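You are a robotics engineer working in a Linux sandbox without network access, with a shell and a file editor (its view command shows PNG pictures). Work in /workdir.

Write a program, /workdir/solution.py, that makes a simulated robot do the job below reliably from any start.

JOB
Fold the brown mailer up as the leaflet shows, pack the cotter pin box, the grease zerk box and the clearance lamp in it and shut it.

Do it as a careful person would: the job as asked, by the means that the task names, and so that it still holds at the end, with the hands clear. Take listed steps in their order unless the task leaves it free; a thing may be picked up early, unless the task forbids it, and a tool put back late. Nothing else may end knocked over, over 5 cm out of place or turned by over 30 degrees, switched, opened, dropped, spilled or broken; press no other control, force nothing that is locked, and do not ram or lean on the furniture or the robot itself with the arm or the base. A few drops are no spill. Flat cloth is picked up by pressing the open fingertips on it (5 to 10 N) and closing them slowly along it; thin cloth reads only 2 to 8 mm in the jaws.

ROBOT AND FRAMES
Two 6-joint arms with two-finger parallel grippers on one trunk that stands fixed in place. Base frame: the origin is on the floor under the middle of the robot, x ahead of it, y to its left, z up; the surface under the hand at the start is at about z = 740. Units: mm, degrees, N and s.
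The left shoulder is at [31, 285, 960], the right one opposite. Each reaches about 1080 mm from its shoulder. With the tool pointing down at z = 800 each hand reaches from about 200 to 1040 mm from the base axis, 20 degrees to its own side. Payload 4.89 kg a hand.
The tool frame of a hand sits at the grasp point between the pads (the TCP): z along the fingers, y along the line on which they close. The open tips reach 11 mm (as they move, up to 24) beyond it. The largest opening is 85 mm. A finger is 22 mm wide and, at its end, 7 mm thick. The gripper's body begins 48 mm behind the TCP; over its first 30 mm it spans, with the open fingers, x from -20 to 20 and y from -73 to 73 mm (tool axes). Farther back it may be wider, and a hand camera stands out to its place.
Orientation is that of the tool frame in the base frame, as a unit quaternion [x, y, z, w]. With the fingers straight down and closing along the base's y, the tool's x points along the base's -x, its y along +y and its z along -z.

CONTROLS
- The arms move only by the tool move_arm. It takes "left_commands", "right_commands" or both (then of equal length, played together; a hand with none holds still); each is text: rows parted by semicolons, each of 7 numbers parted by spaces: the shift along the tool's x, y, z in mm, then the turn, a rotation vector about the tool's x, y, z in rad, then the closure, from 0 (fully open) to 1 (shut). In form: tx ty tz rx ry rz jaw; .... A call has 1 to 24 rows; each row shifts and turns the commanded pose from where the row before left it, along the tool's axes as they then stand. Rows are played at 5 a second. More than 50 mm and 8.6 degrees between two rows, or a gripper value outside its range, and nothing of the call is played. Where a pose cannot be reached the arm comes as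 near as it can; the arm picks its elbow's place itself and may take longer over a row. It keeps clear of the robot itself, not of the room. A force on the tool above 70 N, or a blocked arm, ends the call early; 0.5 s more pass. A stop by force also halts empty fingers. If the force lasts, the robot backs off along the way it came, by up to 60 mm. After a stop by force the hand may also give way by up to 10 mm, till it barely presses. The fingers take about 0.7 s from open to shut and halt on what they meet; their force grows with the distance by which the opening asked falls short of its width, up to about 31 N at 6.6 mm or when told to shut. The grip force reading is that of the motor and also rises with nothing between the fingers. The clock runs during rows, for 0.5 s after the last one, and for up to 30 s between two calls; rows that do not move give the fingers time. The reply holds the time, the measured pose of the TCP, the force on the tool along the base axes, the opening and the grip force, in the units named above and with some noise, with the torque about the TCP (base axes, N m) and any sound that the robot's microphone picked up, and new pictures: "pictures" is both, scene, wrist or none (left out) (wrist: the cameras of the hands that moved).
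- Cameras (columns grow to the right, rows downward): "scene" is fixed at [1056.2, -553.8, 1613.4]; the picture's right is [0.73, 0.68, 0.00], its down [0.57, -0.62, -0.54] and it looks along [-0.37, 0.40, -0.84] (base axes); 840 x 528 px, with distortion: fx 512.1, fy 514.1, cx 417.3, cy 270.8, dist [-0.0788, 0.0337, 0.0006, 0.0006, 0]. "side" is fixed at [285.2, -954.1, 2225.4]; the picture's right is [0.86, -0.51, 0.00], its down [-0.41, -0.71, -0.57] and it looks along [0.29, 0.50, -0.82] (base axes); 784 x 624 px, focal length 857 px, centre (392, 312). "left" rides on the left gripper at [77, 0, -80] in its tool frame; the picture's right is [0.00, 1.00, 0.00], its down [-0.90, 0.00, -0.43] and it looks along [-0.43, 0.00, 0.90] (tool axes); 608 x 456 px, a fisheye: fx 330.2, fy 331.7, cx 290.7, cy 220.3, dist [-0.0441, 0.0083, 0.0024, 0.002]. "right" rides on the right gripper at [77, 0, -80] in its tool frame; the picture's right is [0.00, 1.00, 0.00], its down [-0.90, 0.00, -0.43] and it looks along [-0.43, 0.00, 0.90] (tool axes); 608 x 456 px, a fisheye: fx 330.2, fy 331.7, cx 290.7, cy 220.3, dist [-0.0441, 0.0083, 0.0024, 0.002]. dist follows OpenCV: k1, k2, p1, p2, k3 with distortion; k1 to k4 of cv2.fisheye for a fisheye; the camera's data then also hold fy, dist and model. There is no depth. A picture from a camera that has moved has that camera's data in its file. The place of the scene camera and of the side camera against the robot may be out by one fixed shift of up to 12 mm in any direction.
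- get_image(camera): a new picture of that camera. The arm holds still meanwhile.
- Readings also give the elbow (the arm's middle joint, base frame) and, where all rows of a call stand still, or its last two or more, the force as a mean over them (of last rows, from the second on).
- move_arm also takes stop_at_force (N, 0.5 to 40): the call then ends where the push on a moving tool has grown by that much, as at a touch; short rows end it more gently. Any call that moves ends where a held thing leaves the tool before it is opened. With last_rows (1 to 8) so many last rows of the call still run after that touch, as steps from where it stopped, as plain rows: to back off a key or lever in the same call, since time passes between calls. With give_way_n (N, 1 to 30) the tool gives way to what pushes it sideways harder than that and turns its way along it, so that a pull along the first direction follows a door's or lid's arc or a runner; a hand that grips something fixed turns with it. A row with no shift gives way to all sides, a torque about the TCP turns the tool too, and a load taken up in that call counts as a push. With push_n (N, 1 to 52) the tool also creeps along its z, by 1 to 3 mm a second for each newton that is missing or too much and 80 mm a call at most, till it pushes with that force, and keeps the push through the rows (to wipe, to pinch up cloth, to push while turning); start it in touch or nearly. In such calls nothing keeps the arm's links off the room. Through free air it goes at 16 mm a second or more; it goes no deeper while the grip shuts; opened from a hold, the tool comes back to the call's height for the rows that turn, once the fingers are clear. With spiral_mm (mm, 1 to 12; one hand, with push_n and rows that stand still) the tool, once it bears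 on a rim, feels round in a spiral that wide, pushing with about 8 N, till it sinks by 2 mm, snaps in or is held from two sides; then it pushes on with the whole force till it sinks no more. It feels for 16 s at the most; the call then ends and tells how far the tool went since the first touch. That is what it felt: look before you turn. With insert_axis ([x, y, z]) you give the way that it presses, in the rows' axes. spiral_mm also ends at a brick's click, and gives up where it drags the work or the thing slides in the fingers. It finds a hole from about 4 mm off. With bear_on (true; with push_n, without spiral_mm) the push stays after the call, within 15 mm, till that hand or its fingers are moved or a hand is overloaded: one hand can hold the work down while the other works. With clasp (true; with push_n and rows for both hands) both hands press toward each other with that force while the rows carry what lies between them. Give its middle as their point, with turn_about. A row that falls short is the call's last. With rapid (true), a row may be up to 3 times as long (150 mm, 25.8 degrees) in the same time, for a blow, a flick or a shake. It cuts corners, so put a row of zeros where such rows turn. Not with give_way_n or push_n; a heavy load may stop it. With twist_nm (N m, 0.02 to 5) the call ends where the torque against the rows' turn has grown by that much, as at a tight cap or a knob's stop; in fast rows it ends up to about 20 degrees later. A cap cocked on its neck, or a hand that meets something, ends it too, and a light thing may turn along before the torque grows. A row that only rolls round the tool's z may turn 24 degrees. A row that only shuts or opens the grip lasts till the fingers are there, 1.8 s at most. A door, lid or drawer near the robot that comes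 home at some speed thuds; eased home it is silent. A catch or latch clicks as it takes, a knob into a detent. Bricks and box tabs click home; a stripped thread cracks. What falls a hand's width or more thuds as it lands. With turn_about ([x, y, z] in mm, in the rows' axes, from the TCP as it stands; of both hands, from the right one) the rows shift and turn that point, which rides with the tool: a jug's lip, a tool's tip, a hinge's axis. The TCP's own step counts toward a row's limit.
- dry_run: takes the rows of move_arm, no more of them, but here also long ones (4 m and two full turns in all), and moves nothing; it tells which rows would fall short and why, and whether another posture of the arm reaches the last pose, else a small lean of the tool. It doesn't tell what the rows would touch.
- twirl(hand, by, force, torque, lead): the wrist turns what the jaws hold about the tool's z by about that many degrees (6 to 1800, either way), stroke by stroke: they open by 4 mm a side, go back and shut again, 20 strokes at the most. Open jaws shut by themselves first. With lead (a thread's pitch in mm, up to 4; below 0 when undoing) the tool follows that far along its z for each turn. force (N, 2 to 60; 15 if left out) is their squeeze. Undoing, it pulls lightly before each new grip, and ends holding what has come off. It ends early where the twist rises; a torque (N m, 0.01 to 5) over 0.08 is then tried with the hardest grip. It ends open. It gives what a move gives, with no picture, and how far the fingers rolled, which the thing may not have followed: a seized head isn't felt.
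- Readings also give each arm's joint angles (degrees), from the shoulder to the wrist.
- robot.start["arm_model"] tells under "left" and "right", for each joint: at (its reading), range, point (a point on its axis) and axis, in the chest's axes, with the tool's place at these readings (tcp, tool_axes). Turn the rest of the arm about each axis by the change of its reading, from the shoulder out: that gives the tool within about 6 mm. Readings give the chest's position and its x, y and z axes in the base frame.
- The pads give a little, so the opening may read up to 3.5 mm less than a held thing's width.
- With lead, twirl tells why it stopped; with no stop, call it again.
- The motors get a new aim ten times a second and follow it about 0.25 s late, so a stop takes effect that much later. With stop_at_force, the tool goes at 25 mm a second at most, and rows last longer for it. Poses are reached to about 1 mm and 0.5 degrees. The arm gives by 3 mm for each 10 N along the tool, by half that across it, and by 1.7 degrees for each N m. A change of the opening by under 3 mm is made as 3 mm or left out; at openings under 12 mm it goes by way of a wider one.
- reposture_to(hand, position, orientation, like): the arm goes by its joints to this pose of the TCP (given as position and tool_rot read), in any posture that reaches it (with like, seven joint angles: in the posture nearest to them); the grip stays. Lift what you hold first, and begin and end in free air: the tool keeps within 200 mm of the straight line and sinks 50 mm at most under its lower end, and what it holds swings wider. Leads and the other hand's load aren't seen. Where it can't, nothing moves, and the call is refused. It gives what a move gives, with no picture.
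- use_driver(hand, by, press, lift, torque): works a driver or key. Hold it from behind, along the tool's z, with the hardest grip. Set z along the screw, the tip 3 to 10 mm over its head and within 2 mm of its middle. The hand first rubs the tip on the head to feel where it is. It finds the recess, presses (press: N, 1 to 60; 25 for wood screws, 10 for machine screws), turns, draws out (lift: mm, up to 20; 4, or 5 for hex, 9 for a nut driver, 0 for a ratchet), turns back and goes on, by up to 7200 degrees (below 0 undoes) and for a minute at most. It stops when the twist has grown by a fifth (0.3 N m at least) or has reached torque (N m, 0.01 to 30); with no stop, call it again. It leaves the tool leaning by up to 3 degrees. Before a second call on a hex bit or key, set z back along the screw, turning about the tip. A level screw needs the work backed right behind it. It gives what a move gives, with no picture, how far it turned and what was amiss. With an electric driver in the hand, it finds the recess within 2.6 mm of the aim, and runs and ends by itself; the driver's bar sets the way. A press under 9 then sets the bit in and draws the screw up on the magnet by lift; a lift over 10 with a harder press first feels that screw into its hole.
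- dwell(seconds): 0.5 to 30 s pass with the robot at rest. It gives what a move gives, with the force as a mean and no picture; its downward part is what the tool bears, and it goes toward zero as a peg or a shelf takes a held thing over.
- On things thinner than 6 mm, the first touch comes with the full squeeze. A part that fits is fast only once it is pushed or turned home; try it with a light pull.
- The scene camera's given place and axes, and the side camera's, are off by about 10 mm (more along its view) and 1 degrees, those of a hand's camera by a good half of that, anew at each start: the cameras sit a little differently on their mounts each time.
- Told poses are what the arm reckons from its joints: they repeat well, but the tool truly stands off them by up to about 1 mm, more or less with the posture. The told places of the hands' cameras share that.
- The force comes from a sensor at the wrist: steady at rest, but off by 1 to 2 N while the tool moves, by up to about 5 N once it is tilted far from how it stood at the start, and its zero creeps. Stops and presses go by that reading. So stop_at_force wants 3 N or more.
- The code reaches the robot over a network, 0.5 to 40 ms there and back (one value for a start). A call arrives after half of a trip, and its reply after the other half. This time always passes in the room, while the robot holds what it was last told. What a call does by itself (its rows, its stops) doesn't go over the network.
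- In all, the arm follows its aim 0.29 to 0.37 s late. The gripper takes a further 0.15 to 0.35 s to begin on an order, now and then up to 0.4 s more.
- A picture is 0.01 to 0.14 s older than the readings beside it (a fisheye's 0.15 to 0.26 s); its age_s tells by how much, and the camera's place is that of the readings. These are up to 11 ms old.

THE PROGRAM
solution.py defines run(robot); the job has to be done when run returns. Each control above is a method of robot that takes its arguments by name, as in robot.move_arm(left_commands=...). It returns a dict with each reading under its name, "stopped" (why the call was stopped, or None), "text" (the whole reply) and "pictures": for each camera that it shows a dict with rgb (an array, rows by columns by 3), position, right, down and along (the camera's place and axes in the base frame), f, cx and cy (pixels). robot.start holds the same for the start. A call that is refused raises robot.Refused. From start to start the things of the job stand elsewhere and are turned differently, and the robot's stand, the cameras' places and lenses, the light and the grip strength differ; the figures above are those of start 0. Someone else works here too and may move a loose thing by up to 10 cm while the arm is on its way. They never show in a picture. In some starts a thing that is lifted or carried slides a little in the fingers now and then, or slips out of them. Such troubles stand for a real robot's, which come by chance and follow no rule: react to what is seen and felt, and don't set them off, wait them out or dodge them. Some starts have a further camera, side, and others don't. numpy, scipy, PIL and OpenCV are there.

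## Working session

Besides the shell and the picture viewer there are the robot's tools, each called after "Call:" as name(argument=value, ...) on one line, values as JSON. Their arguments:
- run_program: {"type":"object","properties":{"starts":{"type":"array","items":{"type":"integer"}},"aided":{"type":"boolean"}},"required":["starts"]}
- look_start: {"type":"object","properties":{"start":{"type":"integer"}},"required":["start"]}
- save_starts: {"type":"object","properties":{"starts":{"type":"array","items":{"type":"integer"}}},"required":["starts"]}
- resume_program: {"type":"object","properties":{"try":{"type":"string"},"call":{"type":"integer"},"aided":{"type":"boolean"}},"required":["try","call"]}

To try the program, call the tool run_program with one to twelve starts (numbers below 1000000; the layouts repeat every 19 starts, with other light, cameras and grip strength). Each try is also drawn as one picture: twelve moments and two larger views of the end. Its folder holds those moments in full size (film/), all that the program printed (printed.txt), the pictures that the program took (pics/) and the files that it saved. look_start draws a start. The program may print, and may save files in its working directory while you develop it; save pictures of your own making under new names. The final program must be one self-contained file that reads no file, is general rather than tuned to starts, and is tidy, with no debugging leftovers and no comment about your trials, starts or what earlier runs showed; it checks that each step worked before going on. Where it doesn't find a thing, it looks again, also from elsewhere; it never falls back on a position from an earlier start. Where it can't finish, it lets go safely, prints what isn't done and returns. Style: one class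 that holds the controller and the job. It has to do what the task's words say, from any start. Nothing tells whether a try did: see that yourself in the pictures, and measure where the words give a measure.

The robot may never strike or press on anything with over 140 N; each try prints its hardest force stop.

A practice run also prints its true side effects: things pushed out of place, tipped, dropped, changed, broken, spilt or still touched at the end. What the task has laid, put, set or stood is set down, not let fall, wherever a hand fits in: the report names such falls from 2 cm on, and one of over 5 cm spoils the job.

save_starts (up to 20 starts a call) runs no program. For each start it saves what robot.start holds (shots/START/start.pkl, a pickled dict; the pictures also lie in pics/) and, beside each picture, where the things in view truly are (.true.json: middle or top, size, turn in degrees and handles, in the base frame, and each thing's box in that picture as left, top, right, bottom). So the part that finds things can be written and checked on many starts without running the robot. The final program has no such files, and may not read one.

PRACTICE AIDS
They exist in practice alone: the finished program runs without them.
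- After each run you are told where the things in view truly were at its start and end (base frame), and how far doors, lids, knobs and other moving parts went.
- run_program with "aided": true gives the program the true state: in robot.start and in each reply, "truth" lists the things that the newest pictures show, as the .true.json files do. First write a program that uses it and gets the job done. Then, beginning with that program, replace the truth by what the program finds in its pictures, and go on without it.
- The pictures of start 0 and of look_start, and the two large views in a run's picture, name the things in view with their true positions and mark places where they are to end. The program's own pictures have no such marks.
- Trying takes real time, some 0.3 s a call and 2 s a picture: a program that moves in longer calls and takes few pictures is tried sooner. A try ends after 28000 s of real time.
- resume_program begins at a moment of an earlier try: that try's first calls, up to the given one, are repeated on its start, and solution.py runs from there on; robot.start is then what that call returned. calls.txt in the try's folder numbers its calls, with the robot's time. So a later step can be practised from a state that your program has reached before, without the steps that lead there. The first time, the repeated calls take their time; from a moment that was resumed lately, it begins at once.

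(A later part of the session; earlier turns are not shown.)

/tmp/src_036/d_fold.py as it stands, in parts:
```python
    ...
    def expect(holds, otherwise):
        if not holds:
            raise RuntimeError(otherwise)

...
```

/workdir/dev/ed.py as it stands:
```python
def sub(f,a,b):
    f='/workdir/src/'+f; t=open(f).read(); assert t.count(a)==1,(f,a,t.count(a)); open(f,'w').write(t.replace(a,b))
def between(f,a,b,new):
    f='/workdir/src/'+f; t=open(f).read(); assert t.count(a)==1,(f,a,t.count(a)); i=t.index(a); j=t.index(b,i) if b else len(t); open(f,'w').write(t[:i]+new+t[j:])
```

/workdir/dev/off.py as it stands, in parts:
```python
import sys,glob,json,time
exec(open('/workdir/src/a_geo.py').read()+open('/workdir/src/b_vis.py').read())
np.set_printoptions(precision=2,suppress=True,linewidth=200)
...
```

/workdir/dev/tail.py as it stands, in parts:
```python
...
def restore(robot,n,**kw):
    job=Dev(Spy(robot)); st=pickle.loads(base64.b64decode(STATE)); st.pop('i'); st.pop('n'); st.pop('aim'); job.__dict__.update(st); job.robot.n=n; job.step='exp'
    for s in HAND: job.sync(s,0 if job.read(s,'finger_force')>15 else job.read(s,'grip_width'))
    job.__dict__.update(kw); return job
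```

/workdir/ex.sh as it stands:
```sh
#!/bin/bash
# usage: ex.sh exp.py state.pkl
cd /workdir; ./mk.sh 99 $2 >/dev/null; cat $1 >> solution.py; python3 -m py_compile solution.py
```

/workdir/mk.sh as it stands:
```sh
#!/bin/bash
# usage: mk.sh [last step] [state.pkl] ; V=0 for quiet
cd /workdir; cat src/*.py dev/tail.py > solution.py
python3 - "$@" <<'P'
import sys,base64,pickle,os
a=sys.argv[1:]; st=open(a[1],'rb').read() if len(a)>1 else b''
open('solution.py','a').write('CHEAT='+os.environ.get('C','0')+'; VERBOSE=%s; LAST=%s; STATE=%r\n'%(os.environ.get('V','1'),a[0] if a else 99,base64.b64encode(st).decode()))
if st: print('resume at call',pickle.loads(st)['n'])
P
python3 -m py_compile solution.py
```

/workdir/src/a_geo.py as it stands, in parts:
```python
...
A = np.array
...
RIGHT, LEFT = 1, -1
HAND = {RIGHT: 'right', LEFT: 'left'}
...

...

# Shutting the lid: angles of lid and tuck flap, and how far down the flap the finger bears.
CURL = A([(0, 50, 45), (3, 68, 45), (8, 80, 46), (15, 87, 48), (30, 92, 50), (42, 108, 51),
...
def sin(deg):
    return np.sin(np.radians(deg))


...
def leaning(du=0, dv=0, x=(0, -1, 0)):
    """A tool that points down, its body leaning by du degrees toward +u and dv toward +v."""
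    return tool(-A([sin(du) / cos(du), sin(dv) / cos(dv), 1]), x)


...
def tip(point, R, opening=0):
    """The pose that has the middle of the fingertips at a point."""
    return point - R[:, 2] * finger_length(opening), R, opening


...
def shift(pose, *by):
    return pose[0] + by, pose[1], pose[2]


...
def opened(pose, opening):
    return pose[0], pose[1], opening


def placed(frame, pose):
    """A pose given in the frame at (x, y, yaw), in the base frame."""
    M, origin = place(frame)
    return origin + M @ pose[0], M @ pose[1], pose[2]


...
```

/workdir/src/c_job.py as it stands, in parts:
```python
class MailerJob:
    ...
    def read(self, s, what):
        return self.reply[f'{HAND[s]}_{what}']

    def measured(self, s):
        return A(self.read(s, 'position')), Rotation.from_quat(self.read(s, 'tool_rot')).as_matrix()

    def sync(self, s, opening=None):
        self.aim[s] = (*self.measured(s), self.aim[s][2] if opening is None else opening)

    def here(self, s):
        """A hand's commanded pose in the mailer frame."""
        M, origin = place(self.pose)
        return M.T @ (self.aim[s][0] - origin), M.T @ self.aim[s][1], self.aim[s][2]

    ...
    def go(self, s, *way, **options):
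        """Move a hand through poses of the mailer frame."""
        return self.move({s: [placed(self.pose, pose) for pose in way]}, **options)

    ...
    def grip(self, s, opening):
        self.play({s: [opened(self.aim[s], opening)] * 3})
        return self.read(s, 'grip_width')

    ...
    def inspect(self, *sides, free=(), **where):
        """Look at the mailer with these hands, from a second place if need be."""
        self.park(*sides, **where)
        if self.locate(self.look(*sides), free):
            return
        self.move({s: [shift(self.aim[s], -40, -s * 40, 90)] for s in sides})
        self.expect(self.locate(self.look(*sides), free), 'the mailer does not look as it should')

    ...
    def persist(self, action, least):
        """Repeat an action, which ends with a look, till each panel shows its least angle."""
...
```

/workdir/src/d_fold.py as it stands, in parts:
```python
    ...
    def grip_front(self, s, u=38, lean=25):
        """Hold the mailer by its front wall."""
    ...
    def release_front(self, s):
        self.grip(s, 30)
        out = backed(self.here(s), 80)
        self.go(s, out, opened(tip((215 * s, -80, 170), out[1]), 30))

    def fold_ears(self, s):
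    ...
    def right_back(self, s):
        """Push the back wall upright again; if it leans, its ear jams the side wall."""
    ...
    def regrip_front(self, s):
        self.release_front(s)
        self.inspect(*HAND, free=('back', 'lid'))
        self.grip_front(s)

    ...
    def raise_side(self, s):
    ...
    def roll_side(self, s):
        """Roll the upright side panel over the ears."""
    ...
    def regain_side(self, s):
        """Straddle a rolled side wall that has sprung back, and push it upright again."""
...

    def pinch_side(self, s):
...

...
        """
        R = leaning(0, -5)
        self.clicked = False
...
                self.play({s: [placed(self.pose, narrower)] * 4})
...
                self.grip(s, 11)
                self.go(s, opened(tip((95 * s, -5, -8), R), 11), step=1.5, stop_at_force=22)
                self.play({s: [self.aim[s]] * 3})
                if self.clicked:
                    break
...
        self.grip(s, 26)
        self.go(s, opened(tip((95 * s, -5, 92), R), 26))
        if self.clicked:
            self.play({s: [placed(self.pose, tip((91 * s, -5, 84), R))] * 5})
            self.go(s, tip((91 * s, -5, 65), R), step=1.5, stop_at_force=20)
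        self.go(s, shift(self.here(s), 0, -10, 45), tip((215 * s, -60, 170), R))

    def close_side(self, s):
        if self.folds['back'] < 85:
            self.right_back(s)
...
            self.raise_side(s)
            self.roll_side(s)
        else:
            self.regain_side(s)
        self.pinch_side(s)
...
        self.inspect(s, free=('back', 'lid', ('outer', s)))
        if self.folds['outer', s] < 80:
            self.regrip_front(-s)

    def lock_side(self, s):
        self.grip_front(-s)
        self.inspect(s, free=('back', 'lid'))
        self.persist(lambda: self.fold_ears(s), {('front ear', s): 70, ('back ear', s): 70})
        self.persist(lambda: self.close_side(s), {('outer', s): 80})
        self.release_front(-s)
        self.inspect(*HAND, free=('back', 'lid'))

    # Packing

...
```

Call:
resume_program(try="055_start1003", call=148, aided=true)

```text
start 1003: the program ran to its end; ended at 293 s after 3 calls; force stops 0; side effects: order box front is still touched; order box right side is still touched; order box right inner is still touched; picture: runs/065_start1003/film.png
truly, at the start (base frame, mm): brown mailer middle [672.0, 52.0, 741.0], turned -64.0 degrees; cotter pin box middle [794.0, 530.0, 748.0], turned -58.0 degrees; brown mailer inside top [676.0, 54.0, 743.0], turned -64.0 degrees; grease zerk box middle [713.0, 303.0, 748.0], turned 77.0 degrees; clearance lamp middle [668.0, -198.0, 748.0], turned -12.0 degrees; brown mailer left inner wall middle [577.0, 244.0, 741.0], turned to 0.0 degrees (shut 90.0, open 0.0); brown mailer right front ear middle [644.0, -96.0, 741.0], turned to -0.0 degrees (shut 90.0, open 0.0); brown mailer left wall top middle [594.0, 209.0, 741.0], turned to 0.0 degrees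 (shut 90.0, open 0.0); brown mailer front wall middle [589.0, 11.0, 741.0], turned to -0.0 degrees (shut 90.0, open 0.0); brown mailer left outer wall middle [612.0, 173.0, 741.0], turned to -0.0 degrees (shut 90.0, open 0.0); brown mailer right outer wall middle [732.0, -68.0, 741.0], turned to -0.0 degrees (shut 90.0, open 0.0); brown mailer right wall top middle [750.0, -104.0, 741.0], turned to 0.0 degrees (shut 90.0, open 0.0); brown mailer right inner wall middle [767.0, -139.0, 741.0], turned to 0.0 degrees (shut 90.0, open 0.0); brown mailer left front ear middle [536.0, 119.0, 741.0], turned to -0.0 degrees (shut 90.0, open 0.0); brown mailer left back ear middle [701.0, 201.0, 741.0], turned to 0.0 degrees (shut 90.0, open 0.0); brown mailer left lid wing middle [786.0, 237.0, 741.0], turned to 0.0 degrees (shut 90.0, open 0.0)
truly, at the end (base frame, mm): brown mailer middle [626.0, 1.0, 741.0], turned -86.0 degrees; cotter pin box middle [794.0, 530.0, 748.0], turned -58.0 degrees; brown mailer inside top [630.0, 2.0, 743.0], turned -86.0 degrees; grease zerk box middle [713.0, 303.0, 748.0], turned 77.0 degrees; clearance lamp middle [682.0, -356.0, 748.0], turned 2.0 degrees; brown mailer right inner wall middle [632.0, -85.0, 781.0], turned to 93.4 degrees (shut 90.0, open 0.0); brown mailer right outer wall middle [633.0, -97.0, 778.0], turned to 89.3 degrees (shut 90.0, open 0.0); brown mailer right front ear middle [602.0, -96.0, 777.0], turned to 89.5 degrees (shut 90.0, open 0.0); brown mailer right wall top middle [633.0, -94.0, 815.0], turned to 77.3 degrees (shut 90.0, open 0.0); brown mailer right back ear middle [666.0, -91.0, 778.0], turned to 89.5 degrees (shut 90.0, open 0.0); brown mailer front wall middle [570.0, -2.0, 778.0], turned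 to 90.1 degrees (shut 90.0, open 0.0); brown mailer left front ear middle [560.0, 117.0, 777.0], turned to -4.7 degrees (shut 90.0, open 0.0); brown mailer right lid wing middle [696.0, -108.0, 869.0], turned to 1.4 degrees (shut 90.0, open 0.0); brown mailer back wall middle [685.0, 5.0, 778.0], turned to 86.6 degrees (shut 90.0, open 0.0); brown mailer left outer wall middle [617.0, 136.0, 742.0], turned to 0.4 degrees (shut 90.0, open 0.0); brown mailer lid middle [689.0, 6.0, 869.0], turned to 1.2 degrees (shut 90.0, open 0.0)
truly, parts that move: brown mailer left inner wall turns from 90 (shut) to 0 (open) degrees: 0 at the start, 0 to 0.7 on the way, 0.4 at the end; brown mailer right front ear turns from 90 (shut) to 0 (open) degrees: -0 at the start, -16.2 to 155.2 on the way, 89.5 at the end; brown mailer left wall top turns from 90 (shut) to 0 (open) degrees: 0 at the start, -0.6 to 2.8 on the way, 1.2 at the end; brown mailer front wall turns from 90 (shut) to 0 (open) degrees: -0 at the start, -4.9 to 143.8 on the way, 90.1 at the end; brown mailer left outer wall turns from 90 (shut) to 0 (open) degrees: -0 at the start, -0.1 to 4 on the way, 0.4 at the end; brown mailer right outer wall turns from 90 (shut) to 0 (open) degrees: -0 at the start, -0 to 90.4 on the way, 89.3 at the end; brown mailer right wall top turns from 90 (shut) to 0 (open) degrees: 0 at the start, 0 to 99.2 on the way, 77.3 at the end; brown mailer right inner wall turns from 90 (shut) to 0 (open) degrees: 0 at the start, 0 to 93.4 on the way, 93.4 at the end
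clock: 292.7
left_position: [567.5, 44.4, 797.8]
left_tool_rot: [0.666, 0.712, -0.151, 0.162]
left_ft_force: [2.0, -2.7, -3.4]
left_mean force: [1.08, -1.04, -1.64]
left_torque: [-0.27, 0.14, 0.1]
left_grip_width: 2.9
left_finger_force: 32.5
left_joint angles: [14.8, 32.2, 0.0, 112.2, 153.1, 65.8, -69.4]
left_elbow: [277.3, 355.1, 1319.9]
right_position: [628.0, -89.7, 784.1]
right_tool_rot: [-0.03, 0.999, 0.011, 0.043]
right_ft_force: [-2.3, 2.2, 14.0]
right_mean force: [-1.79, 3.1, 12.96]
right_torque: [0.37, 0.06, -0.11]
right_grip_width: 18.7
right_finger_force: 28.2
right_joint angles: [18.5, 36.6, 0.0, 100.0, 141.7, 90.2, 15.0]
right_elbow: [297.9, -333.0, 1301.0]
right joints allow a turn about the tool's z of: [160.0, -190.0]
chest position: [-0.4, 0.0, 960.1]
chest axes: [[1.0, 0.0, 0.0003], [0.0, 1.0, 0.0], [-0.0003, 0.0, 1.0]]
[('right inner wall', 93.0), ('right outer wall', 89.3), ('right front ear', 89.5), ('right wall top', 77.6), ('right back ear', 89.5), ('right lid wing', 1.4)]
[('right inner wall', 93.2), ('right outer wall', 89.3), ('right front ear', 89.5), ('right wall top', 77.5), ('right back ear', 89.5), ('right lid wing', 1.4)]
[('right inner wall', 93.3), ('right outer wall', 89.3), ('right front ear', 89.5), ('right wall top', 77.4), ('right back ear', 89.5), ('right lid wing', 1.4)]
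```

```bash
cd /workdir/dev; cat > /tmp/e.py <<'E'
from ed import *
sub('a_geo.py',"""# Shutting the lid: angles""","""# Pinching a rolled side wall: the hand's opening, its tips' height and its inward lean.
PINCH = [(46, 32, 0), (37, 24, 0), (37, 20, 10), (29, 17, 10), (24, 17, 8), (19, 17, 5), (14, 17, 2)]

# Shutting the lid: angles""")
between('d_fold.py',"    def pinch_side(self, s):","    def lock_side(self, s):",'''    def pinch_side(self, s):
        """Pinch the rolled wall and press its tabs home with the palm, till they click.

        The hand leans inward as it narrows, so that the tabs slide over the floor.
        """
        R = leaning(0, -5)
        self.clicked = False
        for first in (0, 3, 3):
            for opening, w, lean in PINCH[first:]:
                u = 100 + 30 * sin(lean) - opening / 2
                narrower = tip((s * u, -5, w), leaning(-s * lean, -5), opening)
                self.play({s: [placed(self.pose, narrower)] * 4})
            self.play({s: [placed(self.pose, tip((95 * s, -5, 15), R))] * 6})
            if 6 < self.read(s, 'grip_width') < 14:
                self.grip(s, 11)
                self.go(s, opened(tip((95 * s, -5, -8), R), 11), step=1.5, stop_at_force=22)
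                self.play({s: [self.aim[s]] * 3})
                if self.clicked:
                    break
            self.go(s, opened(tip((92 * s, -5, 17), R), 16))
        self.grip(s, 26)
        self.go(s, opened(tip((95 * s, -5, 92), R), 26))
        if self.clicked:
            self.play({s: [placed(self.pose, tip((91 * s, -5, 84), R))] * 5})
            self.go(s, tip((91 * s, -5, 65), R), step=1.5, stop_at_force=20)
        self.go(s, shift(self.here(s), 0, -10, 45), tip((215 * s, -60, 170), R))

    def close_side(self, s):
        if self.folds['back'] < 85:
            self.right_back(s)
        if self.folds.get(('outer', s), 0) < 25:
            self.raise_side(s)
            self.roll_side(s)
        else:
            self.regain_side(s)
        self.pinch_side(s)
        self.folds.update({('outer', s): 90, ('rim', s): 92, ('inner', s): 88} if self.clicked
                          else {('outer', s): 50, ('rim', s): 65, ('inner', s): 55})
        self.inspect(s, free=('back', 'lid', ('outer', s)))
        if self.folds['outer', s] < 80:
            self.regrip_front(-s)

''')
E
python3 - < /tmp/e.py; cd ..; cat > dev/e1.py <<'E'
def run(robot):
    j=restore(robot,143,pose=A([628.5,2.,-86.2])); s=RIGHT; j.sync(s,58); j.sync(LEFT,0)
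    play=j.play
    def rep(paths,**o):
        r=play(paths,**o)
        t=('w',j.read(s,'grip_width'),'f',j.read(s,'finger_force'),'F',j.read(s,'ft_force'),'z',j.measured(s)[0][2],'click' if j.clicked else '')
        j.robot.new={}; j.robot.get_image(camera='right'); n=j.robot.new
        print(*t,*['%s%.1f'%(k[6],n['brown mailer '+k]['now']) for k in('right wall top','right inner wall') if 'brown mailer '+k in n])
        return r
    j.play=rep; j.pinch_side(s)
E
./ex.sh dev/e1.py runs/062_start1003/state2.pkl; grep -E "loc ok" runs/062_start1003/log.txt | sed -n 8,14p
```

```text
# 90 loc ok [622.7  -0.4 -87.4] 0.92 err [ 0.7 -0.4 -0.4] Fr51/50
# 113 loc ok [627.    1.2 -86.3] 0.80 err [ 1.   0.2 -0.3] Fr113/? Ba88/? Li2/?
# 119 loc ok [628.9   2.3 -86.2] 0.80 err [ 1.9  0.3 -0.2] Ba86/85 Li1/1
# 135 loc ok [629.3   3.  -86.3] 0.79 err [ 2.3  1.  -0.3] Ba88/88 Li2/1 rfe90/89 rbe90/92 lbe-19/-15
# 160 loc ok [629.1   4.2 -86.2] 0.82 err [ 2.1  1.2 -0.2] Ba88/88 Li1/1 lbe-19/-15 ro90/?
# 166 loc ok [629.1   3.7 -86.1] 0.83 err [ 2.1  0.7 -0.1] Ba89/? Li1/?
# 172 loc ok [630.3   3.5 -85.3] 0.75 err [2.3 0.5 0.7] Ba91/88 Li-2/1
```

Call:
resume_program(try="055_start1003", call=143, aided=true)

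```text
start 1003: the program ran to its end; ended at 316 s after 33 calls; force stops 0; side effects: order box front is still touched; picture: runs/066_start1003/film.png
truly, at the start (base frame, mm): brown mailer middle [672.0, 52.0, 741.0], turned -64.0 degrees; cotter pin box middle [794.0, 530.0, 748.0], turned -58.0 degrees; brown mailer inside top [676.0, 54.0, 743.0], turned -64.0 degrees; grease zerk box middle [713.0, 303.0, 748.0], turned 77.0 degrees; clearance lamp middle [668.0, -198.0, 748.0], turned -12.0 degrees; brown mailer left inner wall middle [577.0, 244.0, 741.0], turned to 0.0 degrees (shut 90.0, open 0.0); brown mailer right front ear middle [644.0, -96.0, 741.0], turned to -0.0 degrees (shut 90.0, open 0.0); brown mailer left wall top middle [594.0, 209.0, 741.0], turned to 0.0 degrees (shut 90.0, open 0.0); brown mailer front wall middle [589.0, 11.0, 741.0], turned to -0.0 degrees (shut 90.0, open 0.0); brown mailer left outer wall middle [612.0, 173.0, 741.0], turned to -0.0 degrees (shut 90.0, open 0.0); brown mailer right outer wall middle [732.0, -68.0, 741.0], turned to -0.0 degrees (shut 90.0, open 0.0); brown mailer right wall top middle [750.0, -104.0, 741.0], turned to 0.0 degrees (shut 90.0, open 0.0); brown mailer right inner wall middle [767.0, -139.0, 741.0], turned to 0.0 degrees (shut 90.0, open 0.0); brown mailer left front ear middle [536.0, 119.0, 741.0], turned to -0.0 degrees (shut 90.0, open 0.0); brown mailer left back ear middle [701.0, 201.0, 741.0], turned to 0.0 degrees (shut 90.0, open 0.0); brown mailer left lid wing middle [786.0, 237.0, 741.0], turned to 0.0 degrees (shut 90.0, open 0.0)
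truly, at the end (base frame, mm): brown mailer middle [626.0, 2.0, 742.0], turned -86.0 degrees; cotter pin box middle [794.0, 530.0, 748.0], turned -58.0 degrees; brown mailer inside top [630.0, 2.0, 743.0], turned -86.0 degrees; grease zerk box middle [713.0, 303.0, 748.0], turned 77.0 degrees; clearance lamp middle [682.0, -356.0, 748.0], turned 2.0 degrees; brown mailer front wall middle [570.0, -2.0, 778.0], turned to 90.0 degrees (shut 90.0, open 0.0); brown mailer left front ear middle [560.0, 118.0, 777.0], turned to -4.7 degrees (shut 90.0, open 0.0); brown mailer left outer wall middle [618.0, 136.0, 742.0], turned to 0.5 degrees (shut 90.0, open 0.0); brown mailer back wall middle [684.0, 5.0, 778.0], turned to 88.0 degrees (shut 90.0, open 0.0); brown mailer left back ear middle [683.0, 125.0, 777.0], turned to -16.5 degrees (shut 90.0, open 0.0); brown mailer lid middle [686.0, 5.0, 870.0], turned to 1.2 degrees (shut 90.0, open 0.0); brown mailer right front ear middle [602.0, -95.0, 777.0], turned to 89.5 degrees (shut 90.0, open 0.0); brown mailer left wall top middle [615.0, 176.0, 743.0], turned to 1.2 degrees (shut 90.0, open 0.0); brown mailer right inner wall middle [632.0, -90.0, 778.0], turned to 86.0 degrees (shut 90.0, open 0.0); brown mailer left lid wing middle [679.0, 119.0, 869.0], turned to 0.0 degrees (shut 90.0, open 0.0); brown mailer right wall top middle [633.0, -93.0, 814.0], turned to 93.4 degrees (shut 90.0, open 0.0)
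truly, parts that move: brown mailer left inner wall turns from 90 (shut) to 0 (open) degrees: 0 at the start, 0 to 0.7 on the way, 0.4 at the end; brown mailer right front ear turns from 90 (shut) to 0 (open) degrees: -0 at the start, -16.2 to 155.2 on the way, 89.5 at the end; brown mailer left wall top turns from 90 (shut) to 0 (open) degrees: 0 at the start, -0.6 to 2.8 on the way, 1.2 at the end; brown mailer front wall turns from 90 (shut) to 0 (open) degrees: -0 at the start, -4.9 to 143.8 on the way, 90 at the end; brown mailer left outer wall turns from 90 (shut) to 0 (open) degrees: -0 at the start, -0.1 to 4 on the way, 0.5 at the end; brown mailer right outer wall turns from 90 (shut) to 0 (open) degrees: -0 at the start, -0 to 90.4 on the way, 89.8 at the end; brown mailer right wall top turns from 90 (shut) to 0 (open) degrees: 0 at the start, 0 to 99 on the way, 93.4 at the end; brown mailer right inner wall turns from 90 (shut) to 0 (open) degrees: 0 at the start, 0 to 109.6 on the way, 86 at the end
w 46.4 f 1.6 F [-1.2, -0.3, 0.4] z 793.1  w97.7 i41.8
w 36.3 f 1.5 F [-0.1, -0.3, 0.6] z 787.1  w97.9 i53.5
w 37.6 f 3.0 F [0.7, -4.7, 4.6] z 783.8  w99.0 i61.5
w 31.7 f 6.5 F [0.1, -1.7, 9.7] z 784.5  w84.3 i81.3
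w 26.0 f 6.6 F [-0.2, -1.1, 9.7] z 784.8  w77.4 i91.5
w 20.0 f 3.1 F [0.0, -1.0, 5.8] z 783.7  w72.3 i100.0
w 14.3 f 3.6 F [-0.7, 1.8, 3.9] z 783.7  w69.7 i105.8
w 9.2 f 16.2 F [0.3, -0.6, 8.7] z 782.7  w70.5 i109.6
w 10.8 f 0.0 F [-0.1, 0.5, -0.2] z 782.6  w78.0 i101.3
w 10.8 f 0.1 F [-0.2, -0.2, 2.8] z 768.9 click w90.6 i89.6
w 10.8 f 0.0 F [-0.2, -0.4, 1.9] z 768.9 click w90.6 i89.6
w 25.5 f 0.0 F [-0.5, -0.1, 2.8] z 768.9 click w90.6 i89.6
w 25.5 f 0.2 F [-0.1, -0.3, -1.1] z 856.1 click w89.8 i89.7
w 0.0 f 30.9 F [0.2, -0.2, 0.4] z 846.8 click w89.8 i89.7
w 0.0 f 30.4 F [-0.2, -0.8, 2.5] z 840.2 click w94.3 i85.9
w 0.0 f 30.8 F [-0.1, -0.4, -0.6] z 932.5 click w93.4 i86.0
```

```bash
cd /workdir/dev; cat > /tmp/e.py <<'E'
from ed import *
sub('a_geo.py',"""PINCH = [(46, 32, 0), (37, 24, 0), (37, 20, 10), (29, 17, 10), (24, 17, 8), (19, 17, 5), (14, 17, 2)]
""","""PINCH = [(46, 32, 0), (37, 24, 0), (37, 20, 10), (29, 17, 10), (24, 17, 8), (19, 17, 5),
         (14, 17, 2)]
""")
sub('d_fold.py',"""        R = leaning(0, -5)
        self.clicked = False
        for first""","""        R = leaning(0, -5)
        for first""")
between('d_fold.py',"    def close_side(self, s):","    # Packing",'''    def close_side(self, s):
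        """Raise, roll and pinch a side wall. Returns whether its tabs clicked and it stands."""
        self.clicked = False
        if self.folds['back'] < 85:
            self.right_back(s)
        if self.folds.get(('outer', s), 0) < 25:
            self.raise_side(s)
            self.roll_side(s)
        else:
            self.regain_side(s)
        self.pinch_side(s)
        self.folds.update({('outer', s): 90, ('rim', s): 92, ('inner', s): 88} if self.clicked
                          else {('outer', s): 50, ('rim', s): 65, ('inner', s): 55})
        self.inspect(s, free=('back', 'lid', ('outer', s)))
        return self.clicked and self.folds['outer', s] > 80

    def lock_side(self, s):
        self.grip_front(-s)
        self.inspect(s, free=('back', 'lid'))
        self.persist(lambda: self.fold_ears(s), {('front ear', s): 70, ('back ear', s): 70})
        for _ in range(3):
            if self.close_side(s):
                break
            self.regrip_front(-s)
        self.release_front(-s)
        self.folds.update({('rim', s): 92, ('inner', s): 88})
        walls = [('outer', side) for side in HAND if ('outer', side) in self.folds]
        self.inspect(*HAND, free=('back', 'lid', *walls))
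        self.expect(all(self.folds[wall] > 75 for wall in walls), 'a side wall does not stay up')
        self.folds.update(dict.fromkeys(walls, 90))

''')
E
python3 - < /tmp/e.py; cd ..; awk 'length>100' src/*.py; V=0 ./mk.sh
```

```text
(no output)
```

Call:
run_program(starts=[24,25,2011,4001,4002,4003], aided=false)

```text
start 24: the program ran to its end; ended at 782 s after 418 calls; force stops 0; side effects: none; picture: runs/067_start24/film.png
truly, at the start (base frame, mm): brown mailer middle [809.0, 108.0, 741.0], turned 149.0 degrees; cotter pin box middle [682.0, 420.0, 748.0], turned -31.0 degrees; brown mailer inside top [807.0, 105.0, 743.0], turned 149.0 degrees; grease zerk box middle [953.0, 337.0, 748.0], turned -37.0 degrees; clearance lamp middle [779.0, -241.0, 748.0], turned -29.0 degrees; brown mailer right inner wall middle [625.0, 218.0, 741.0], turned to 0.0 degrees (shut 90.0, open 0.0); brown mailer right wall top middle [659.0, 198.0, 741.0], turned to 0.0 degrees (shut 90.0, open 0.0); brown mailer right front ear middle [753.0, 248.0, 741.0], turned to -0.0 degrees (shut 90.0, open 0.0); brown mailer right outer wall middle [693.0, 177.0, 741.0], turned to -0.0 degrees (shut 90.0, open 0.0); brown mailer tuck flap middle [670.0, -126.0, 741.0], turned to -0.0 degrees (shut 90.0, open 0.0); brown mailer lid middle [715.0, -50.0, 741.0], turned to -0.0 degrees (shut 90.0, open 0.0); brown mailer right back ear middle [659.0, 91.0, 741.0], turned to 0.0 degrees (shut 90.0, open 0.0); brown mailer right lid wing middle [617.0, 8.0, 741.0], turned to 0.0 degrees (shut 90.0, open 0.0); brown mailer front wall middle [857.0, 188.0, 741.0], turned to 0.0 degrees (shut 90.0, open 0.0); brown mailer left lid wing middle [813.0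, -108.0, 741.0], turned to 0.0 degrees (shut 90.0, open 0.0); brown mailer back wall middle [761.0, 28.0, 741.0], turned to -0.0 degrees (shut 90.0, open 0.0)
truly, at the end (base frame, mm): brown mailer middle [623.0, 59.0, 741.0], turned -86.0 degrees; cotter pin box middle [624.0, 110.0, 751.0], turned 5.0 degrees; brown mailer inside top [627.0, 59.0, 743.0], turned -86.0 degrees; grease zerk box middle [632.0, 9.0, 751.0], turned 9.0 degrees; clearance lamp middle [629.0, 57.0, 751.0], turned 5.0 degrees; brown mailer left wall top middle [615.0, 154.0, 814.0], turned to 93.1 degrees (shut 90.0, open 0.0); brown mailer right wall top middle [630.0, -36.0, 814.0], turned to 91.9 degrees (shut 90.0, open 0.0); brown mailer left front ear middle [584.0, 151.0, 777.0], turned to 89.5 degrees (shut 90.0, open 0.0); brown mailer left outer wall middle [615.0, 157.0, 778.0], turned to 89.6 degrees (shut 90.0, open 0.0); brown mailer right front ear middle [598.0, -39.0, 777.0], turned to 89.5 degrees (shut 90.0, open 0.0); brown mailer right outer wall middle [630.0, -40.0, 778.0], turned to 89.6 degrees (shut 90.0, open 0.0); brown mailer left inner wall middle [616.0, 150.0, 778.0], turned to 86.4 degrees (shut 90.0, open 0.0); brown mailer left lid wing middle [618.0, 145.0, 785.0], turned to 90.4 degrees (shut 90.0, open 0.0); brown mailer right inner wall middle [630.0, -33.0, 778.0], turned to 87.5 degrees (shut 90.0, open 0.0); brown mailer right lid wing middle [631.0, -27.0, 785.0], turned to 91.2 degrees (shut 90.0, open 0.0); brown mailer left back ear middle [646.0, 156.0, 776.0], turned to 89.5 degrees (shut 90.0, open 0.0)
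truly, parts that move: brown mailer right inner wall turns from 90 (shut) to 0 (open) degrees: 0 at the start, 0 to 109.5 on the way, 87.5 at the end; brown mailer right wall top turns from 90 (shut) to 0 (open) degrees: 0 at the start, -0.1 to 99 on the way, 91.9 at the end; brown mailer right front ear turns from 90 (shut) to 0 (open) degrees: -0 at the start, -19.2 to 154.7 on the way, 89.5 at the end; brown mailer right outer wall turns from 90 (shut) to 0 (open) degrees: -0 at the start, -0 to 90.4 on the way, 89.6 at the end; brown mailer tuck flap turns from 90 (shut) to 0 (open) degrees: -0 at the start, -0 to 111 on the way, 88.2 at the end; brown mailer lid turns from 90 (shut) to 0 (open) degrees: -0 at the start, -7.4 to 91.5 on the way, 91.5 at the end; brown mailer right back ear turns from 90 (shut) to 0 (open) degrees: 0 at the start, -38.4 to 156.2 on the way, 89.5 at the end; brown mailer right lid wing turns from 90 (shut) to 0 (open) degrees: 0 at the start, -0.4 to 159.6 on the way, 91.2 at the end
DONE 418

start 25: the program ran to its end; ended at 751 s after 416 calls; force stops 0; side effects: none; picture: runs/067_start25/film.png
truly, at the start (base frame, mm): brown mailer middle [601.0, 14.0, 741.0], turned -109.0 degrees; cotter pin box middle [846.0, 347.0, 748.0], turned 67.0 degrees; brown mailer inside top [605.0, 12.0, 743.0], turned -109.0 degrees; grease zerk box middle [563.0, 270.0, 748.0], turned 14.0 degrees; clearance lamp middle [763.0, -427.0, 748.0], turned 5.0 degrees; brown mailer right inner wall middle [533.0, -189.0, 741.0], turned to 0.0 degrees (shut 90.0, open 0.0); brown mailer right wall top middle [545.0, -152.0, 741.0], turned to 0.0 degrees (shut 90.0, open 0.0); brown mailer left inner wall middle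 [669.0, 217.0, 741.0], turned to 0.0 degrees (shut 90.0, open 0.0); brown mailer right back ear middle [649.0, -129.0, 741.0], turned to 0.0 degrees (shut 90.0, open 0.0); brown mailer right outer wall middle [558.0, -114.0, 741.0], turned to -0.0 degrees (shut 90.0, open 0.0); brown mailer right lid wing middle [739.0, -153.0, 741.0], turned to 0.0 degrees (shut 90.0, open 0.0); brown mailer left wall top middle [657.0, 179.0, 741.0], turned to 0.0 degrees (shut 90.0, open 0.0); brown mailer right front ear middle [476.0, -71.0, 741.0], turned to -0.0 degrees (shut 90.0, open 0.0); brown mailer left outer wall middle [644.0, 142.0, 741.0], turned to -0.0 degrees (shut 90.0, open 0.0); brown mailer left front ear middle [552.0, 157.0, 741.0], turned to -0.0 degrees (shut 90.0, open 0.0); brown mailer back wall middle [689.0, -16.0, 741.0], turned to -0.0 degrees (shut 90.0, open 0.0)
truly, at the end (base frame, mm): brown mailer middle [566.0, 32.0, 741.0], turned -88.0 degrees; cotter pin box middle [571.0, 76.0, 751.0], turned -2.0 degrees; brown mailer inside top [570.0, 32.0, 743.0], turned -88.0 degrees; grease zerk box middle [574.0, -16.0, 751.0], turned 2.0 degrees; clearance lamp middle [569.0, 30.0, 751.0], turned 1.0 degrees; brown mailer left wall top middle [563.0, 127.0, 814.0], turned to 92.1 degrees (shut 90.0, open 0.0); brown mailer right wall top middle [569.0, -63.0, 814.0], turned to 93.1 degrees (shut 90.0, open 0.0); brown mailer left front ear middle [531.0, 126.0, 777.0], turned to 89.5 degrees (shut 90.0, open 0.0); brown mailer left outer wall middle [563.0, 131.0, 778.0], turned to 89.6 degrees (shut 90.0, open 0.0); brown mailer right front ear middle [537.0, -64.0, 777.0], turned to 89.5 degrees (shut 90.0, open 0.0); brown mailer right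 outer wall middle [569.0, -66.0, 778.0], turned to 89.6 degrees (shut 90.0, open 0.0); brown mailer left inner wall middle [563.0, 123.0, 778.0], turned to 87.3 degrees (shut 90.0, open 0.0); brown mailer left lid wing middle [565.0, 120.0, 785.0], turned to 89.2 degrees (shut 90.0, open 0.0); brown mailer right inner wall middle [569.0, -59.0, 778.0], turned to 86.3 degrees (shut 90.0, open 0.0); brown mailer right lid wing middle [571.0, -54.0, 785.0], turned to 91.9 degrees (shut 90.0, open 0.0); brown mailer left back ear middle [593.0, 128.0, 776.0], turned to 89.5 degrees (shut 90.0, open 0.0)
truly, parts that move: brown mailer right inner wall turns from 90 (shut) to 0 (open) degrees: 0 at the start, 0 to 109.1 on the way, 86.3 at the end; brown mailer right wall top turns from 90 (shut) to 0 (open) degrees: 0 at the start, 0 to 98.8 on the way, 93.1 at the end; brown mailer left inner wall turns from 90 (shut) to 0 (open) degrees: 0 at the start, 0 to 110.5 on the way, 87.3 at the end; brown mailer right back ear turns from 90 (shut) to 0 (open) degrees: 0 at the start, -35.4 to 157.5 on the way, 89.5 at the end; brown mailer right outer wall turns from 90 (shut) to 0 (open) degrees: -0 at the start, -0.1 to 90.4 on the way, 89.6 at the end; brown mailer right lid wing turns from 90 (shut) to 0 (open) degrees: 0 at the start, -0.2 to 161.5 on the way, 91.9 at the end; brown mailer left wall top turns from 90 (shut) to 0 (open) degrees: 0 at the start, -0.6 to 99.3 on the way, 92.1 at the end; brown mailer right front ear turns from 90 (shut) to 0 (open) degrees: -0 at the start, -15.9 to 154.9 on the way, 89.5 at the end
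DONE 416

start 2011: the program ran to its end; ended at 715 s after 368 calls; force stops 0; side effects: none; picture: runs/067_start2011/film.png
truly, at the start (base frame, mm): brown mailer middle [655.0, 54.0, 741.0], turned -89.0 degrees; cotter pin box middle [787.0, 277.0, 748.0], turned 83.0 degrees; brown mailer inside top [659.0, 54.0, 743.0], turned -89.0 degrees; grease zerk box middle [645.0, 369.0, 748.0], turned -153.0 degrees; clearance lamp middle [621.0, -373.0, 748.0], turned 118.0 degrees; brown mailer left inner wall middle [651.0, 268.0, 741.0], turned to 0.0 degrees (shut 90.0, open 0.0); brown mailer left wall top middle [652.0, 229.0, 741.0], turned to 0.0 degrees (shut 90.0, open 0.0); brown mailer right inner wall middle [658.0, -160.0, 741.0], turned to 0.0 degrees (shut 90.0, open 0.0); brown mailer right wall top middle [658.0, -120.0, 741.0], turned to 0.0 degrees (shut 90.0, open 0.0); brown mailer left outer wall middle [652.0, 189.0, 741.0], turned to -0.0 degrees (shut 90.0, open 0.0); brown mailer left front ear middle [561.0, 173.0, 741.0], turned to -0.0 degrees (shut 90.0, open 0.0); brown mailer right front ear middle [565.0, -67.0, 741.0], turned to -0.0 degrees (shut 90.0, open 0.0); brown mailer right outer wall middle [657.0, -81.0, 741.0], turned to -0.0 degrees (shut 90.0, open 0.0); brown mailer left back ear middle [744.0, 176.0, 741.0], turned to 0.0 degrees (shut 90.0, open 0.0); brown mailer right back ear middle [748.0, -64.0, 741.0], turned to 0.0 degrees (shut 90.0, open 0.0); brown mailer front wall middle [562.0, 53.0, 741.0], turned to -0.0 degrees (shut 90.0, open 0.0)
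truly, at the end (base frame, mm): brown mailer middle [573.0, 53.0, 741.0], turned -88.0 degrees; cotter pin box middle [576.0, 103.0, 751.0], turned 1.0 degrees; brown mailer inside top [577.0, 53.0, 743.0], turned -88.0 degrees; grease zerk box middle [582.0, 2.0, 751.0], turned -178.0 degrees; clearance lamp middle [576.0, 49.0, 751.0], turned -179.0 degrees; brown mailer right wall top middle [576.0, -42.0, 814.0], turned to 93.0 degrees (shut 90.0, open 0.0); brown mailer left wall top middle [571.0, 148.0, 814.0], turned to 92.1 degrees (shut 90.0, open 0.0); brown mailer left front ear middle [539.0, 147.0, 777.0], turned to 89.5 degrees (shut 90.0, open 0.0); brown mailer right front ear middle [544.0, -43.0, 777.0], turned to 89.5 degrees (shut 90.0, open 0.0); brown mailer right outer wall middle [576.0, -46.0, 778.0], turned to 89.6 degrees (shut 90.0, open 0.0); brown mailer left outer wall middle [571.0, 151.0, 778.0], turned to 89.6 degrees (shut 90.0, open 0.0); brown mailer left inner wall middle [571.0, 144.0, 778.0], turned to 87.4 degrees (shut 90.0, open 0.0); brown mailer right inner wall middle [576.0, -39.0, 778.0], turned to 86.4 degrees (shut 90.0, open 0.0); brown mailer left lid wing middle [573.0, 139.0, 785.0], turned to 91.8 degrees (shut 90.0, open 0.0); brown mailer right lid wing middle [578.0, -33.0, 785.0], turned to 92.0 degrees (shut 90.0, open 0.0); brown mailer right back ear middle [607.0, -42.0, 776.0], turned to 89.5 degrees (shut 90.0, open 0.0)
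truly, parts that move: brown mailer left inner wall turns from 90 (shut) to 0 (open) degrees: 0 at the start, 0 to 107 on the way, 87.4 at the end; brown mailer left wall top turns from 90 (shut) to 0 (open) degrees: 0 at the start, -0.6 to 99.3 on the way, 92.1 at the end; brown mailer right inner wall turns from 90 (shut) to 0 (open) degrees: 0 at the start, 0 to 108.5 on the way, 86.4 at the end; brown mailer right wall top turns from 90 (shut) to 0 (open) degrees: 0 at the start, 0 to 99.3 on the way, 93 at the end; brown mailer left outer wall turns from 90 (shut) to 0 (open) degrees: -0 at the start, -0 to 90.4 on the way, 89.6 at the end; brown mailer left front ear turns from 90 (shut) to 0 (open) degrees: -0 at the start, -17.8 to 157.1 on the way, 89.5 at the end; brown mailer right front ear turns from 90 (shut) to 0 (open) degrees: -0 at the start, -17.8 to 158.1 on the way, 89.5 at the end; brown mailer right outer wall turns from 90 (shut) to 0 (open) degrees: -0 at the start, -0 to 90.4 on the way, 89.6 at the end
DONE 368

start 4001: the program ran to its end; ended at 771 s after 422 calls; force stops 0; side effects: none; picture: runs/067_start4001/film.png
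truly, at the start (base frame, mm): brown mailer middle [742.0, -81.0, 741.0], turned -152.0 degrees; cotter pin box middle [663.0, 263.0, 748.0], turned -18.0 degrees; brown mailer inside top [744.0, -85.0, 743.0], turned -152.0 degrees; grease zerk box middle [752.0, 173.0, 748.0], turned -8.0 degrees; clearance lamp middle [635.0, -448.0, 748.0], turned -149.0 degrees; brown mailer right lid wing middle [728.0, -297.0, 741.0], turned to 0.0 degrees (shut 90.0, open 0.0); brown mailer right back ear middle [679.0, -218.0, 741.0], turned to 0.0 degrees (shut 90.0, open 0.0); brown mailer right inner wall middle [553.0, -182.0, 741.0], turned to 0.0 degrees (shut 90.0, open 0.0); brown mailer right wall top middle [588.0, -163.0, 741.0], turned to 0.0 degrees (shut 90.0, open 0.0); brown mailer right outer wall middle [623.0, -145.0, 741.0], turned to -0.0 degrees (shut 90.0, open 0.0); brown mailer lid middle [829.0, -244.0, 741.0], turned to -0.0 degrees (shut 90.0, open 0.0); brown mailer tuck flap middle [870.0, -321.0, 741.0], turned to -0.0 degrees (shut 90.0, open 0.0); brown mailer back wall middle [786.0, -163.0, 741.0], turned to -0.0 degrees (shut 90.0, open 0.0); brown mailer right front ear middle [593.0, -57.0, 741.0], turned to -0.0 degrees (shut 90.0, open 0.0); brown mailer front wall middle [699.0, 1.0, 741.0], turned to 0.0 degrees (shut 90.0, open 0.0); brown mailer left front ear middle [805.0, 56.0, 741.0], turned to -0.0 degrees (shut 90.0, open 0.0)
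truly, at the end (base frame, mm): brown mailer middle [574.0, -53.0, 741.0], turned -86.0 degrees; cotter pin box middle [575.0, -4.0, 751.0], turned 4.0 degrees; brown mailer inside top [578.0, -53.0, 743.0], turned -86.0 degrees; grease zerk box middle [583.0, -100.0, 751.0], turned 4.0 degrees; clearance lamp middle [579.0, -55.0, 751.0], turned -176.0 degrees; brown mailer left wall top middle [567.0, 42.0, 814.0], turned to 93.1 degrees (shut 90.0, open 0.0); brown mailer right wall top middle [581.0, -148.0, 814.0], turned to 93.1 degrees (shut 90.0, open 0.0); brown mailer left front ear middle [536.0, 40.0, 777.0], turned to 89.5 degrees (shut 90.0, open 0.0); brown mailer left outer wall middle [567.0, 45.0, 778.0], turned to 89.6 degrees (shut 90.0, open 0.0); brown mailer right front ear middle [549.0, -150.0, 777.0], turned to 89.5 degrees (shut 90.0, open 0.0); brown mailer right outer wall middle [581.0, -151.0, 778.0], turned to 89.6 degrees (shut 90.0, open 0.0); brown mailer left inner wall middle [568.0, 38.0, 778.0], turned to 86.3 degrees (shut 90.0, open 0.0); brown mailer left lid wing middle [570.0, 33.0, 785.0], turned to 91.4 degrees (shut 90.0, open 0.0); brown mailer right inner wall middle [581.0, -144.0, 778.0], turned to 86.3 degrees (shut 90.0, open 0.0); brown mailer right lid wing middle [582.0, -139.0, 785.0], turned to 91.8 degrees (shut 90.0, open 0.0); brown mailer left back ear middle [598.0, 44.0, 776.0], turned to 89.5 degrees (shut 90.0, open 0.0)
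truly, parts that move: brown mailer right lid wing turns from 90 (shut) to 0 (open) degrees: 0 at the start, -0.1 to 160 on the way, 91.8 at the end; brown mailer right back ear turns from 90 (shut) to 0 (open) degrees: 0 at the start, -41 to 157.4 on the way, 89.5 at the end; brown mailer right inner wall turns from 90 (shut) to 0 (open) degrees: 0 at the start, 0 to 104.2 on the way, 86.3 at the end; brown mailer right wall top turns from 90 (shut) to 0 (open) degrees: 0 at the start, 0 to 99.2 on the way, 93.1 at the end; brown mailer right outer wall turns from 90 (shut) to 0 (open) degrees: -0 at the start, -0 to 90.4 on the way, 89.6 at the end; brown mailer lid turns from 90 (shut) to 0 (open) degrees: -0 at the start, -7.2 to 91.5 on the way, 91.5 at the end; brown mailer tuck flap turns from 90 (shut) to 0 (open) degrees: -0 at the start, -0 to 110.9 on the way, 88.2 at the end; brown mailer back wall turns from 90 (shut) to 0 (open) degrees: -0 at the start, -1.6 to 151.5 on the way, 91 at the end
DONE 422

start 4002: the program ran to its end; ended at 723 s after 388 calls; force stops 0; side effects: none; picture: runs/067_start4002/film.png
truly, at the start (base frame, mm): brown mailer middle [646.0, -113.0, 741.0], turned -104.0 degrees; cotter pin box middle [819.0, 194.0, 748.0], turned 29.0 degrees; brown mailer inside top [650.0, -114.0, 743.0], turned -104.0 degrees; grease zerk box middle [777.0, 350.0, 748.0], turned -176.0 degrees; clearance lamp middle [792.0, -350.0, 748.0], turned -95.0 degrees; brown mailer right inner wall middle [596.0, -321.0, 741.0], turned to 0.0 degrees (shut 90.0, open 0.0); brown mailer right wall top middle [605.0, -283.0, 741.0], turned to 0.0 degrees (shut 90.0, open 0.0); brown mailer right outer wall middle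 [614.0, -244.0, 741.0], turned to -0.0 degrees (shut 90.0, open 0.0); brown mailer right front ear middle [529.0, -208.0, 741.0], turned to -0.0 degrees (shut 90.0, open 0.0); brown mailer left front ear middle [585.0, 25.0, 741.0], turned to -0.0 degrees (shut 90.0, open 0.0); brown mailer right back ear middle [707.0, -251.0, 741.0], turned to 0.0 degrees (shut 90.0, open 0.0); brown mailer left inner wall middle [697.0, 95.0, 741.0], turned to 0.0 degrees (shut 90.0, open 0.0); brown mailer left wall top middle [687.0, 57.0, 741.0], turned to 0.0 degrees (shut 90.0, open 0.0); brown mailer left outer wall middle [678.0, 18.0, 741.0], turned to -0.0 degrees (shut 90.0, open 0.0); brown mailer front wall middle [556.0, -91.0, 741.0], turned to -0.0 degrees (shut 90.0, open 0.0); brown mailer right lid wing middle [798.0, -267.0, 741.0], turned to 0.0 degrees (shut 90.0, open 0.0)
truly, at the end (base frame, mm): brown mailer middle [575.0, -62.0, 741.0], turned -91.0 degrees; cotter pin box middle [586.0, -12.0, 751.0], turned -3.0 degrees; brown mailer inside top [579.0, -62.0, 743.0], turned -91.0 degrees; grease zerk box middle [582.0, -113.0, 751.0], turned -180.0 degrees; clearance lamp middle [575.0, -66.0, 751.0], turned 178.0 degrees; brown mailer right wall top middle [573.0, -157.0, 814.0], turned to 93.3 degrees (shut 90.0, open 0.0); brown mailer left wall top middle [577.0, 34.0, 814.0], turned to 92.5 degrees (shut 90.0, open 0.0); brown mailer left front ear middle [545.0, 34.0, 777.0], turned to 89.5 degrees (shut 90.0, open 0.0); brown mailer right front ear middle [542.0, -156.0, 777.0], turned to 89.5 degrees (shut 90.0, open 0.0); brown mailer right outer wall middle [573.0, -160.0, 778.0], turned to 89.6 degrees (shut 90.0, open 0.0); brown mailer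 left outer wall middle [577.0, 37.0, 778.0], turned to 89.6 degrees (shut 90.0, open 0.0); brown mailer right inner wall middle [573.0, -153.0, 778.0], turned to 86.1 degrees (shut 90.0, open 0.0); brown mailer left inner wall middle [576.0, 30.0, 778.0], turned to 86.9 degrees (shut 90.0, open 0.0); brown mailer right lid wing middle [575.0, -148.0, 785.0], turned to 92.2 degrees (shut 90.0, open 0.0); brown mailer left lid wing middle [578.0, 24.0, 785.0], turned to 91.8 degrees (shut 90.0, open 0.0); brown mailer right back ear middle [604.0, -157.0, 776.0], turned to 89.5 degrees (shut 90.0, open 0.0)
truly, parts that move: brown mailer right inner wall turns from 90 (shut) to 0 (open) degrees: 0 at the start, 0 to 105.3 on the way, 86.1 at the end; brown mailer right wall top turns from 90 (shut) to 0 (open) degrees: 0 at the start, 0 to 98.2 on the way, 93.3 at the end; brown mailer right outer wall turns from 90 (shut) to 0 (open) degrees: -0 at the start, -0 to 90.4 on the way, 89.6 at the end; brown mailer right front ear turns from 90 (shut) to 0 (open) degrees: -0 at the start, -19.6 to 157.6 on the way, 89.5 at the end; brown mailer left front ear turns from 90 (shut) to 0 (open) degrees: -0 at the start, -19.6 to 152.9 on the way, 89.5 at the end; brown mailer right back ear turns from 90 (shut) to 0 (open) degrees: 0 at the start, -36.8 to 155.1 on the way, 89.5 at the end; brown mailer left inner wall turns from 90 (shut) to 0 (open) degrees: 0 at the start, 0 to 99.6 on the way, 86.9 at the end; brown mailer left wall top turns from 90 (shut) to 0 (open) degrees: 0 at the start, -0.6 to 99.3 on the way, 92.5 at the end
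DONE 388

start 4003: the program ran to its end; ended at 758 s after 421 calls; force stops 0; side effects: none; picture: runs/067_start4003/film.png
truly, at the start (base frame, mm): brown mailer middle [697.0, 57.0, 741.0], turned -131.0 degrees; cotter pin box middle [673.0, 342.0, 748.0], turned -175.0 degrees; brown mailer inside top [700.0, 55.0, 743.0], turned -131.0 degrees; grease zerk box middle [921.0, 350.0, 748.0], turned -132.0 degrees; clearance lamp middle [639.0, -263.0, 748.0], turned 98.0 degrees; brown mailer right back ear middle [688.0, -93.0, 741.0], turned to 0.0 degrees (shut 90.0, open 0.0); brown mailer right wall top middle [583.0, -75.0, 741.0], turned to 0.0 degrees (shut 90.0, open 0.0); brown mailer right inner wall middle [557.0, -105.0, 741.0], turned to 0.0 degrees (shut 90.0, open 0.0); brown mailer right outer wall middle [609.0, -45.0, 741.0], turned to -0.0 degrees (shut 90.0, open 0.0); brown mailer right lid wing middle [762.0, -149.0, 741.0], turned to 0.0 degrees (shut 90.0, open 0.0); brown mailer back wall middle [768.0, -3.0, 741.0], turned to -0.0 degrees (shut 90.0, open 0.0); brown mailer right front ear middle [549.0, 26.0, 741.0], turned to -0.0 degrees (shut 90.0, open 0.0); brown mailer lid middle [837.0, -63.0, 741.0], turned to -0.0 degrees (shut 90.0, open 0.0); brown mailer front wall middle [627.0, 118.0, 741.0], turned to 0.0 degrees (shut 90.0, open 0.0); brown mailer tuck flap middle [903.0, -120.0, 741.0], turned to -0.0 degrees (shut 90.0, open 0.0); brown mailer left front ear middle [706.0, 208.0, 741.0], turned to -0.0 degrees (shut 90.0, open 0.0)
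truly, at the end (base frame, mm): brown mailer middle [568.0, 65.0, 741.0], turned -87.0 degrees; cotter pin box middle [570.0, 109.0, 751.0], turned -178.0 degrees; brown mailer inside top [572.0, 65.0, 743.0], turned -87.0 degrees; grease zerk box middle [578.0, 13.0, 751.0], turned -177.0 degrees; clearance lamp middle [572.0, 62.0, 751.0], turned -177.0 degrees; brown mailer right wall top middle [572.0, -30.0, 814.0], turned to 93.2 degrees (shut 90.0, open 0.0); brown mailer left wall top middle [563.0, 160.0, 814.0], turned to 92.5 degrees (shut 90.0, open 0.0); brown mailer left front ear middle [531.0, 158.0, 777.0], turned to 89.5 degrees (shut 90.0, open 0.0); brown mailer right front ear middle [541.0, -32.0, 777.0], turned to 89.5 degrees (shut 90.0, open 0.0); brown mailer right outer wall middle [573.0, -34.0, 778.0], turned to 89.6 degrees (shut 90.0, open 0.0); brown mailer left outer wall middle [562.0, 163.0, 778.0], turned to 89.6 degrees (shut 90.0, open 0.0); brown mailer right inner wall middle [572.0, -26.0, 778.0], turned to 86.3 degrees (shut 90.0, open 0.0); brown mailer left inner wall middle [563.0, 156.0, 778.0], turned to 86.9 degrees (shut 90.0, open 0.0); brown mailer left lid wing middle [565.0, 152.0, 785.0], turned to 90.7 degrees (shut 90.0, open 0.0); brown mailer right lid wing middle [574.0, -21.0, 785.0], turned to 92.2 degrees (shut 90.0, open 0.0); brown mailer right back ear middle [603.0, -29.0, 776.0], turned to 89.5 degrees (shut 90.0, open 0.0)
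truly, parts that move: brown mailer right back ear turns from 90 (shut) to 0 (open) degrees: 0 at the start, -33.8 to 154 on the way, 89.5 at the end; brown mailer right wall top turns from 90 (shut) to 0 (open) degrees: 0 at the start, 0 to 98.8 on the way, 93.2 at the end; brown mailer right inner wall turns from 90 (shut) to 0 (open) degrees: 0 at the start, 0 to 110.1 on the way, 86.3 at the end; brown mailer right outer wall turns from 90 (shut) to 0 (open) degrees: -0 at the start, -0 to 90.4 on the way, 89.6 at the end; brown mailer right lid wing turns from 90 (shut) to 0 (open) degrees: 0 at the start, -0.2 to 160.6 on the way, 92.2 at the end; brown mailer back wall turns from 90 (shut) to 0 (open) degrees: -0 at the start, -1.7 to 149.7 on the way, 91 at the end; brown mailer right front ear turns from 90 (shut) to 0 (open) degrees: -0 at the start, -16.5 to 158.5 on the way, 89.5 at the end; brown mailer lid turns from 90 (shut) to 0 (open) degrees: -0 at the start, -7.3 to 91.4 on the way, 91.4 at the end
DONE 421
```

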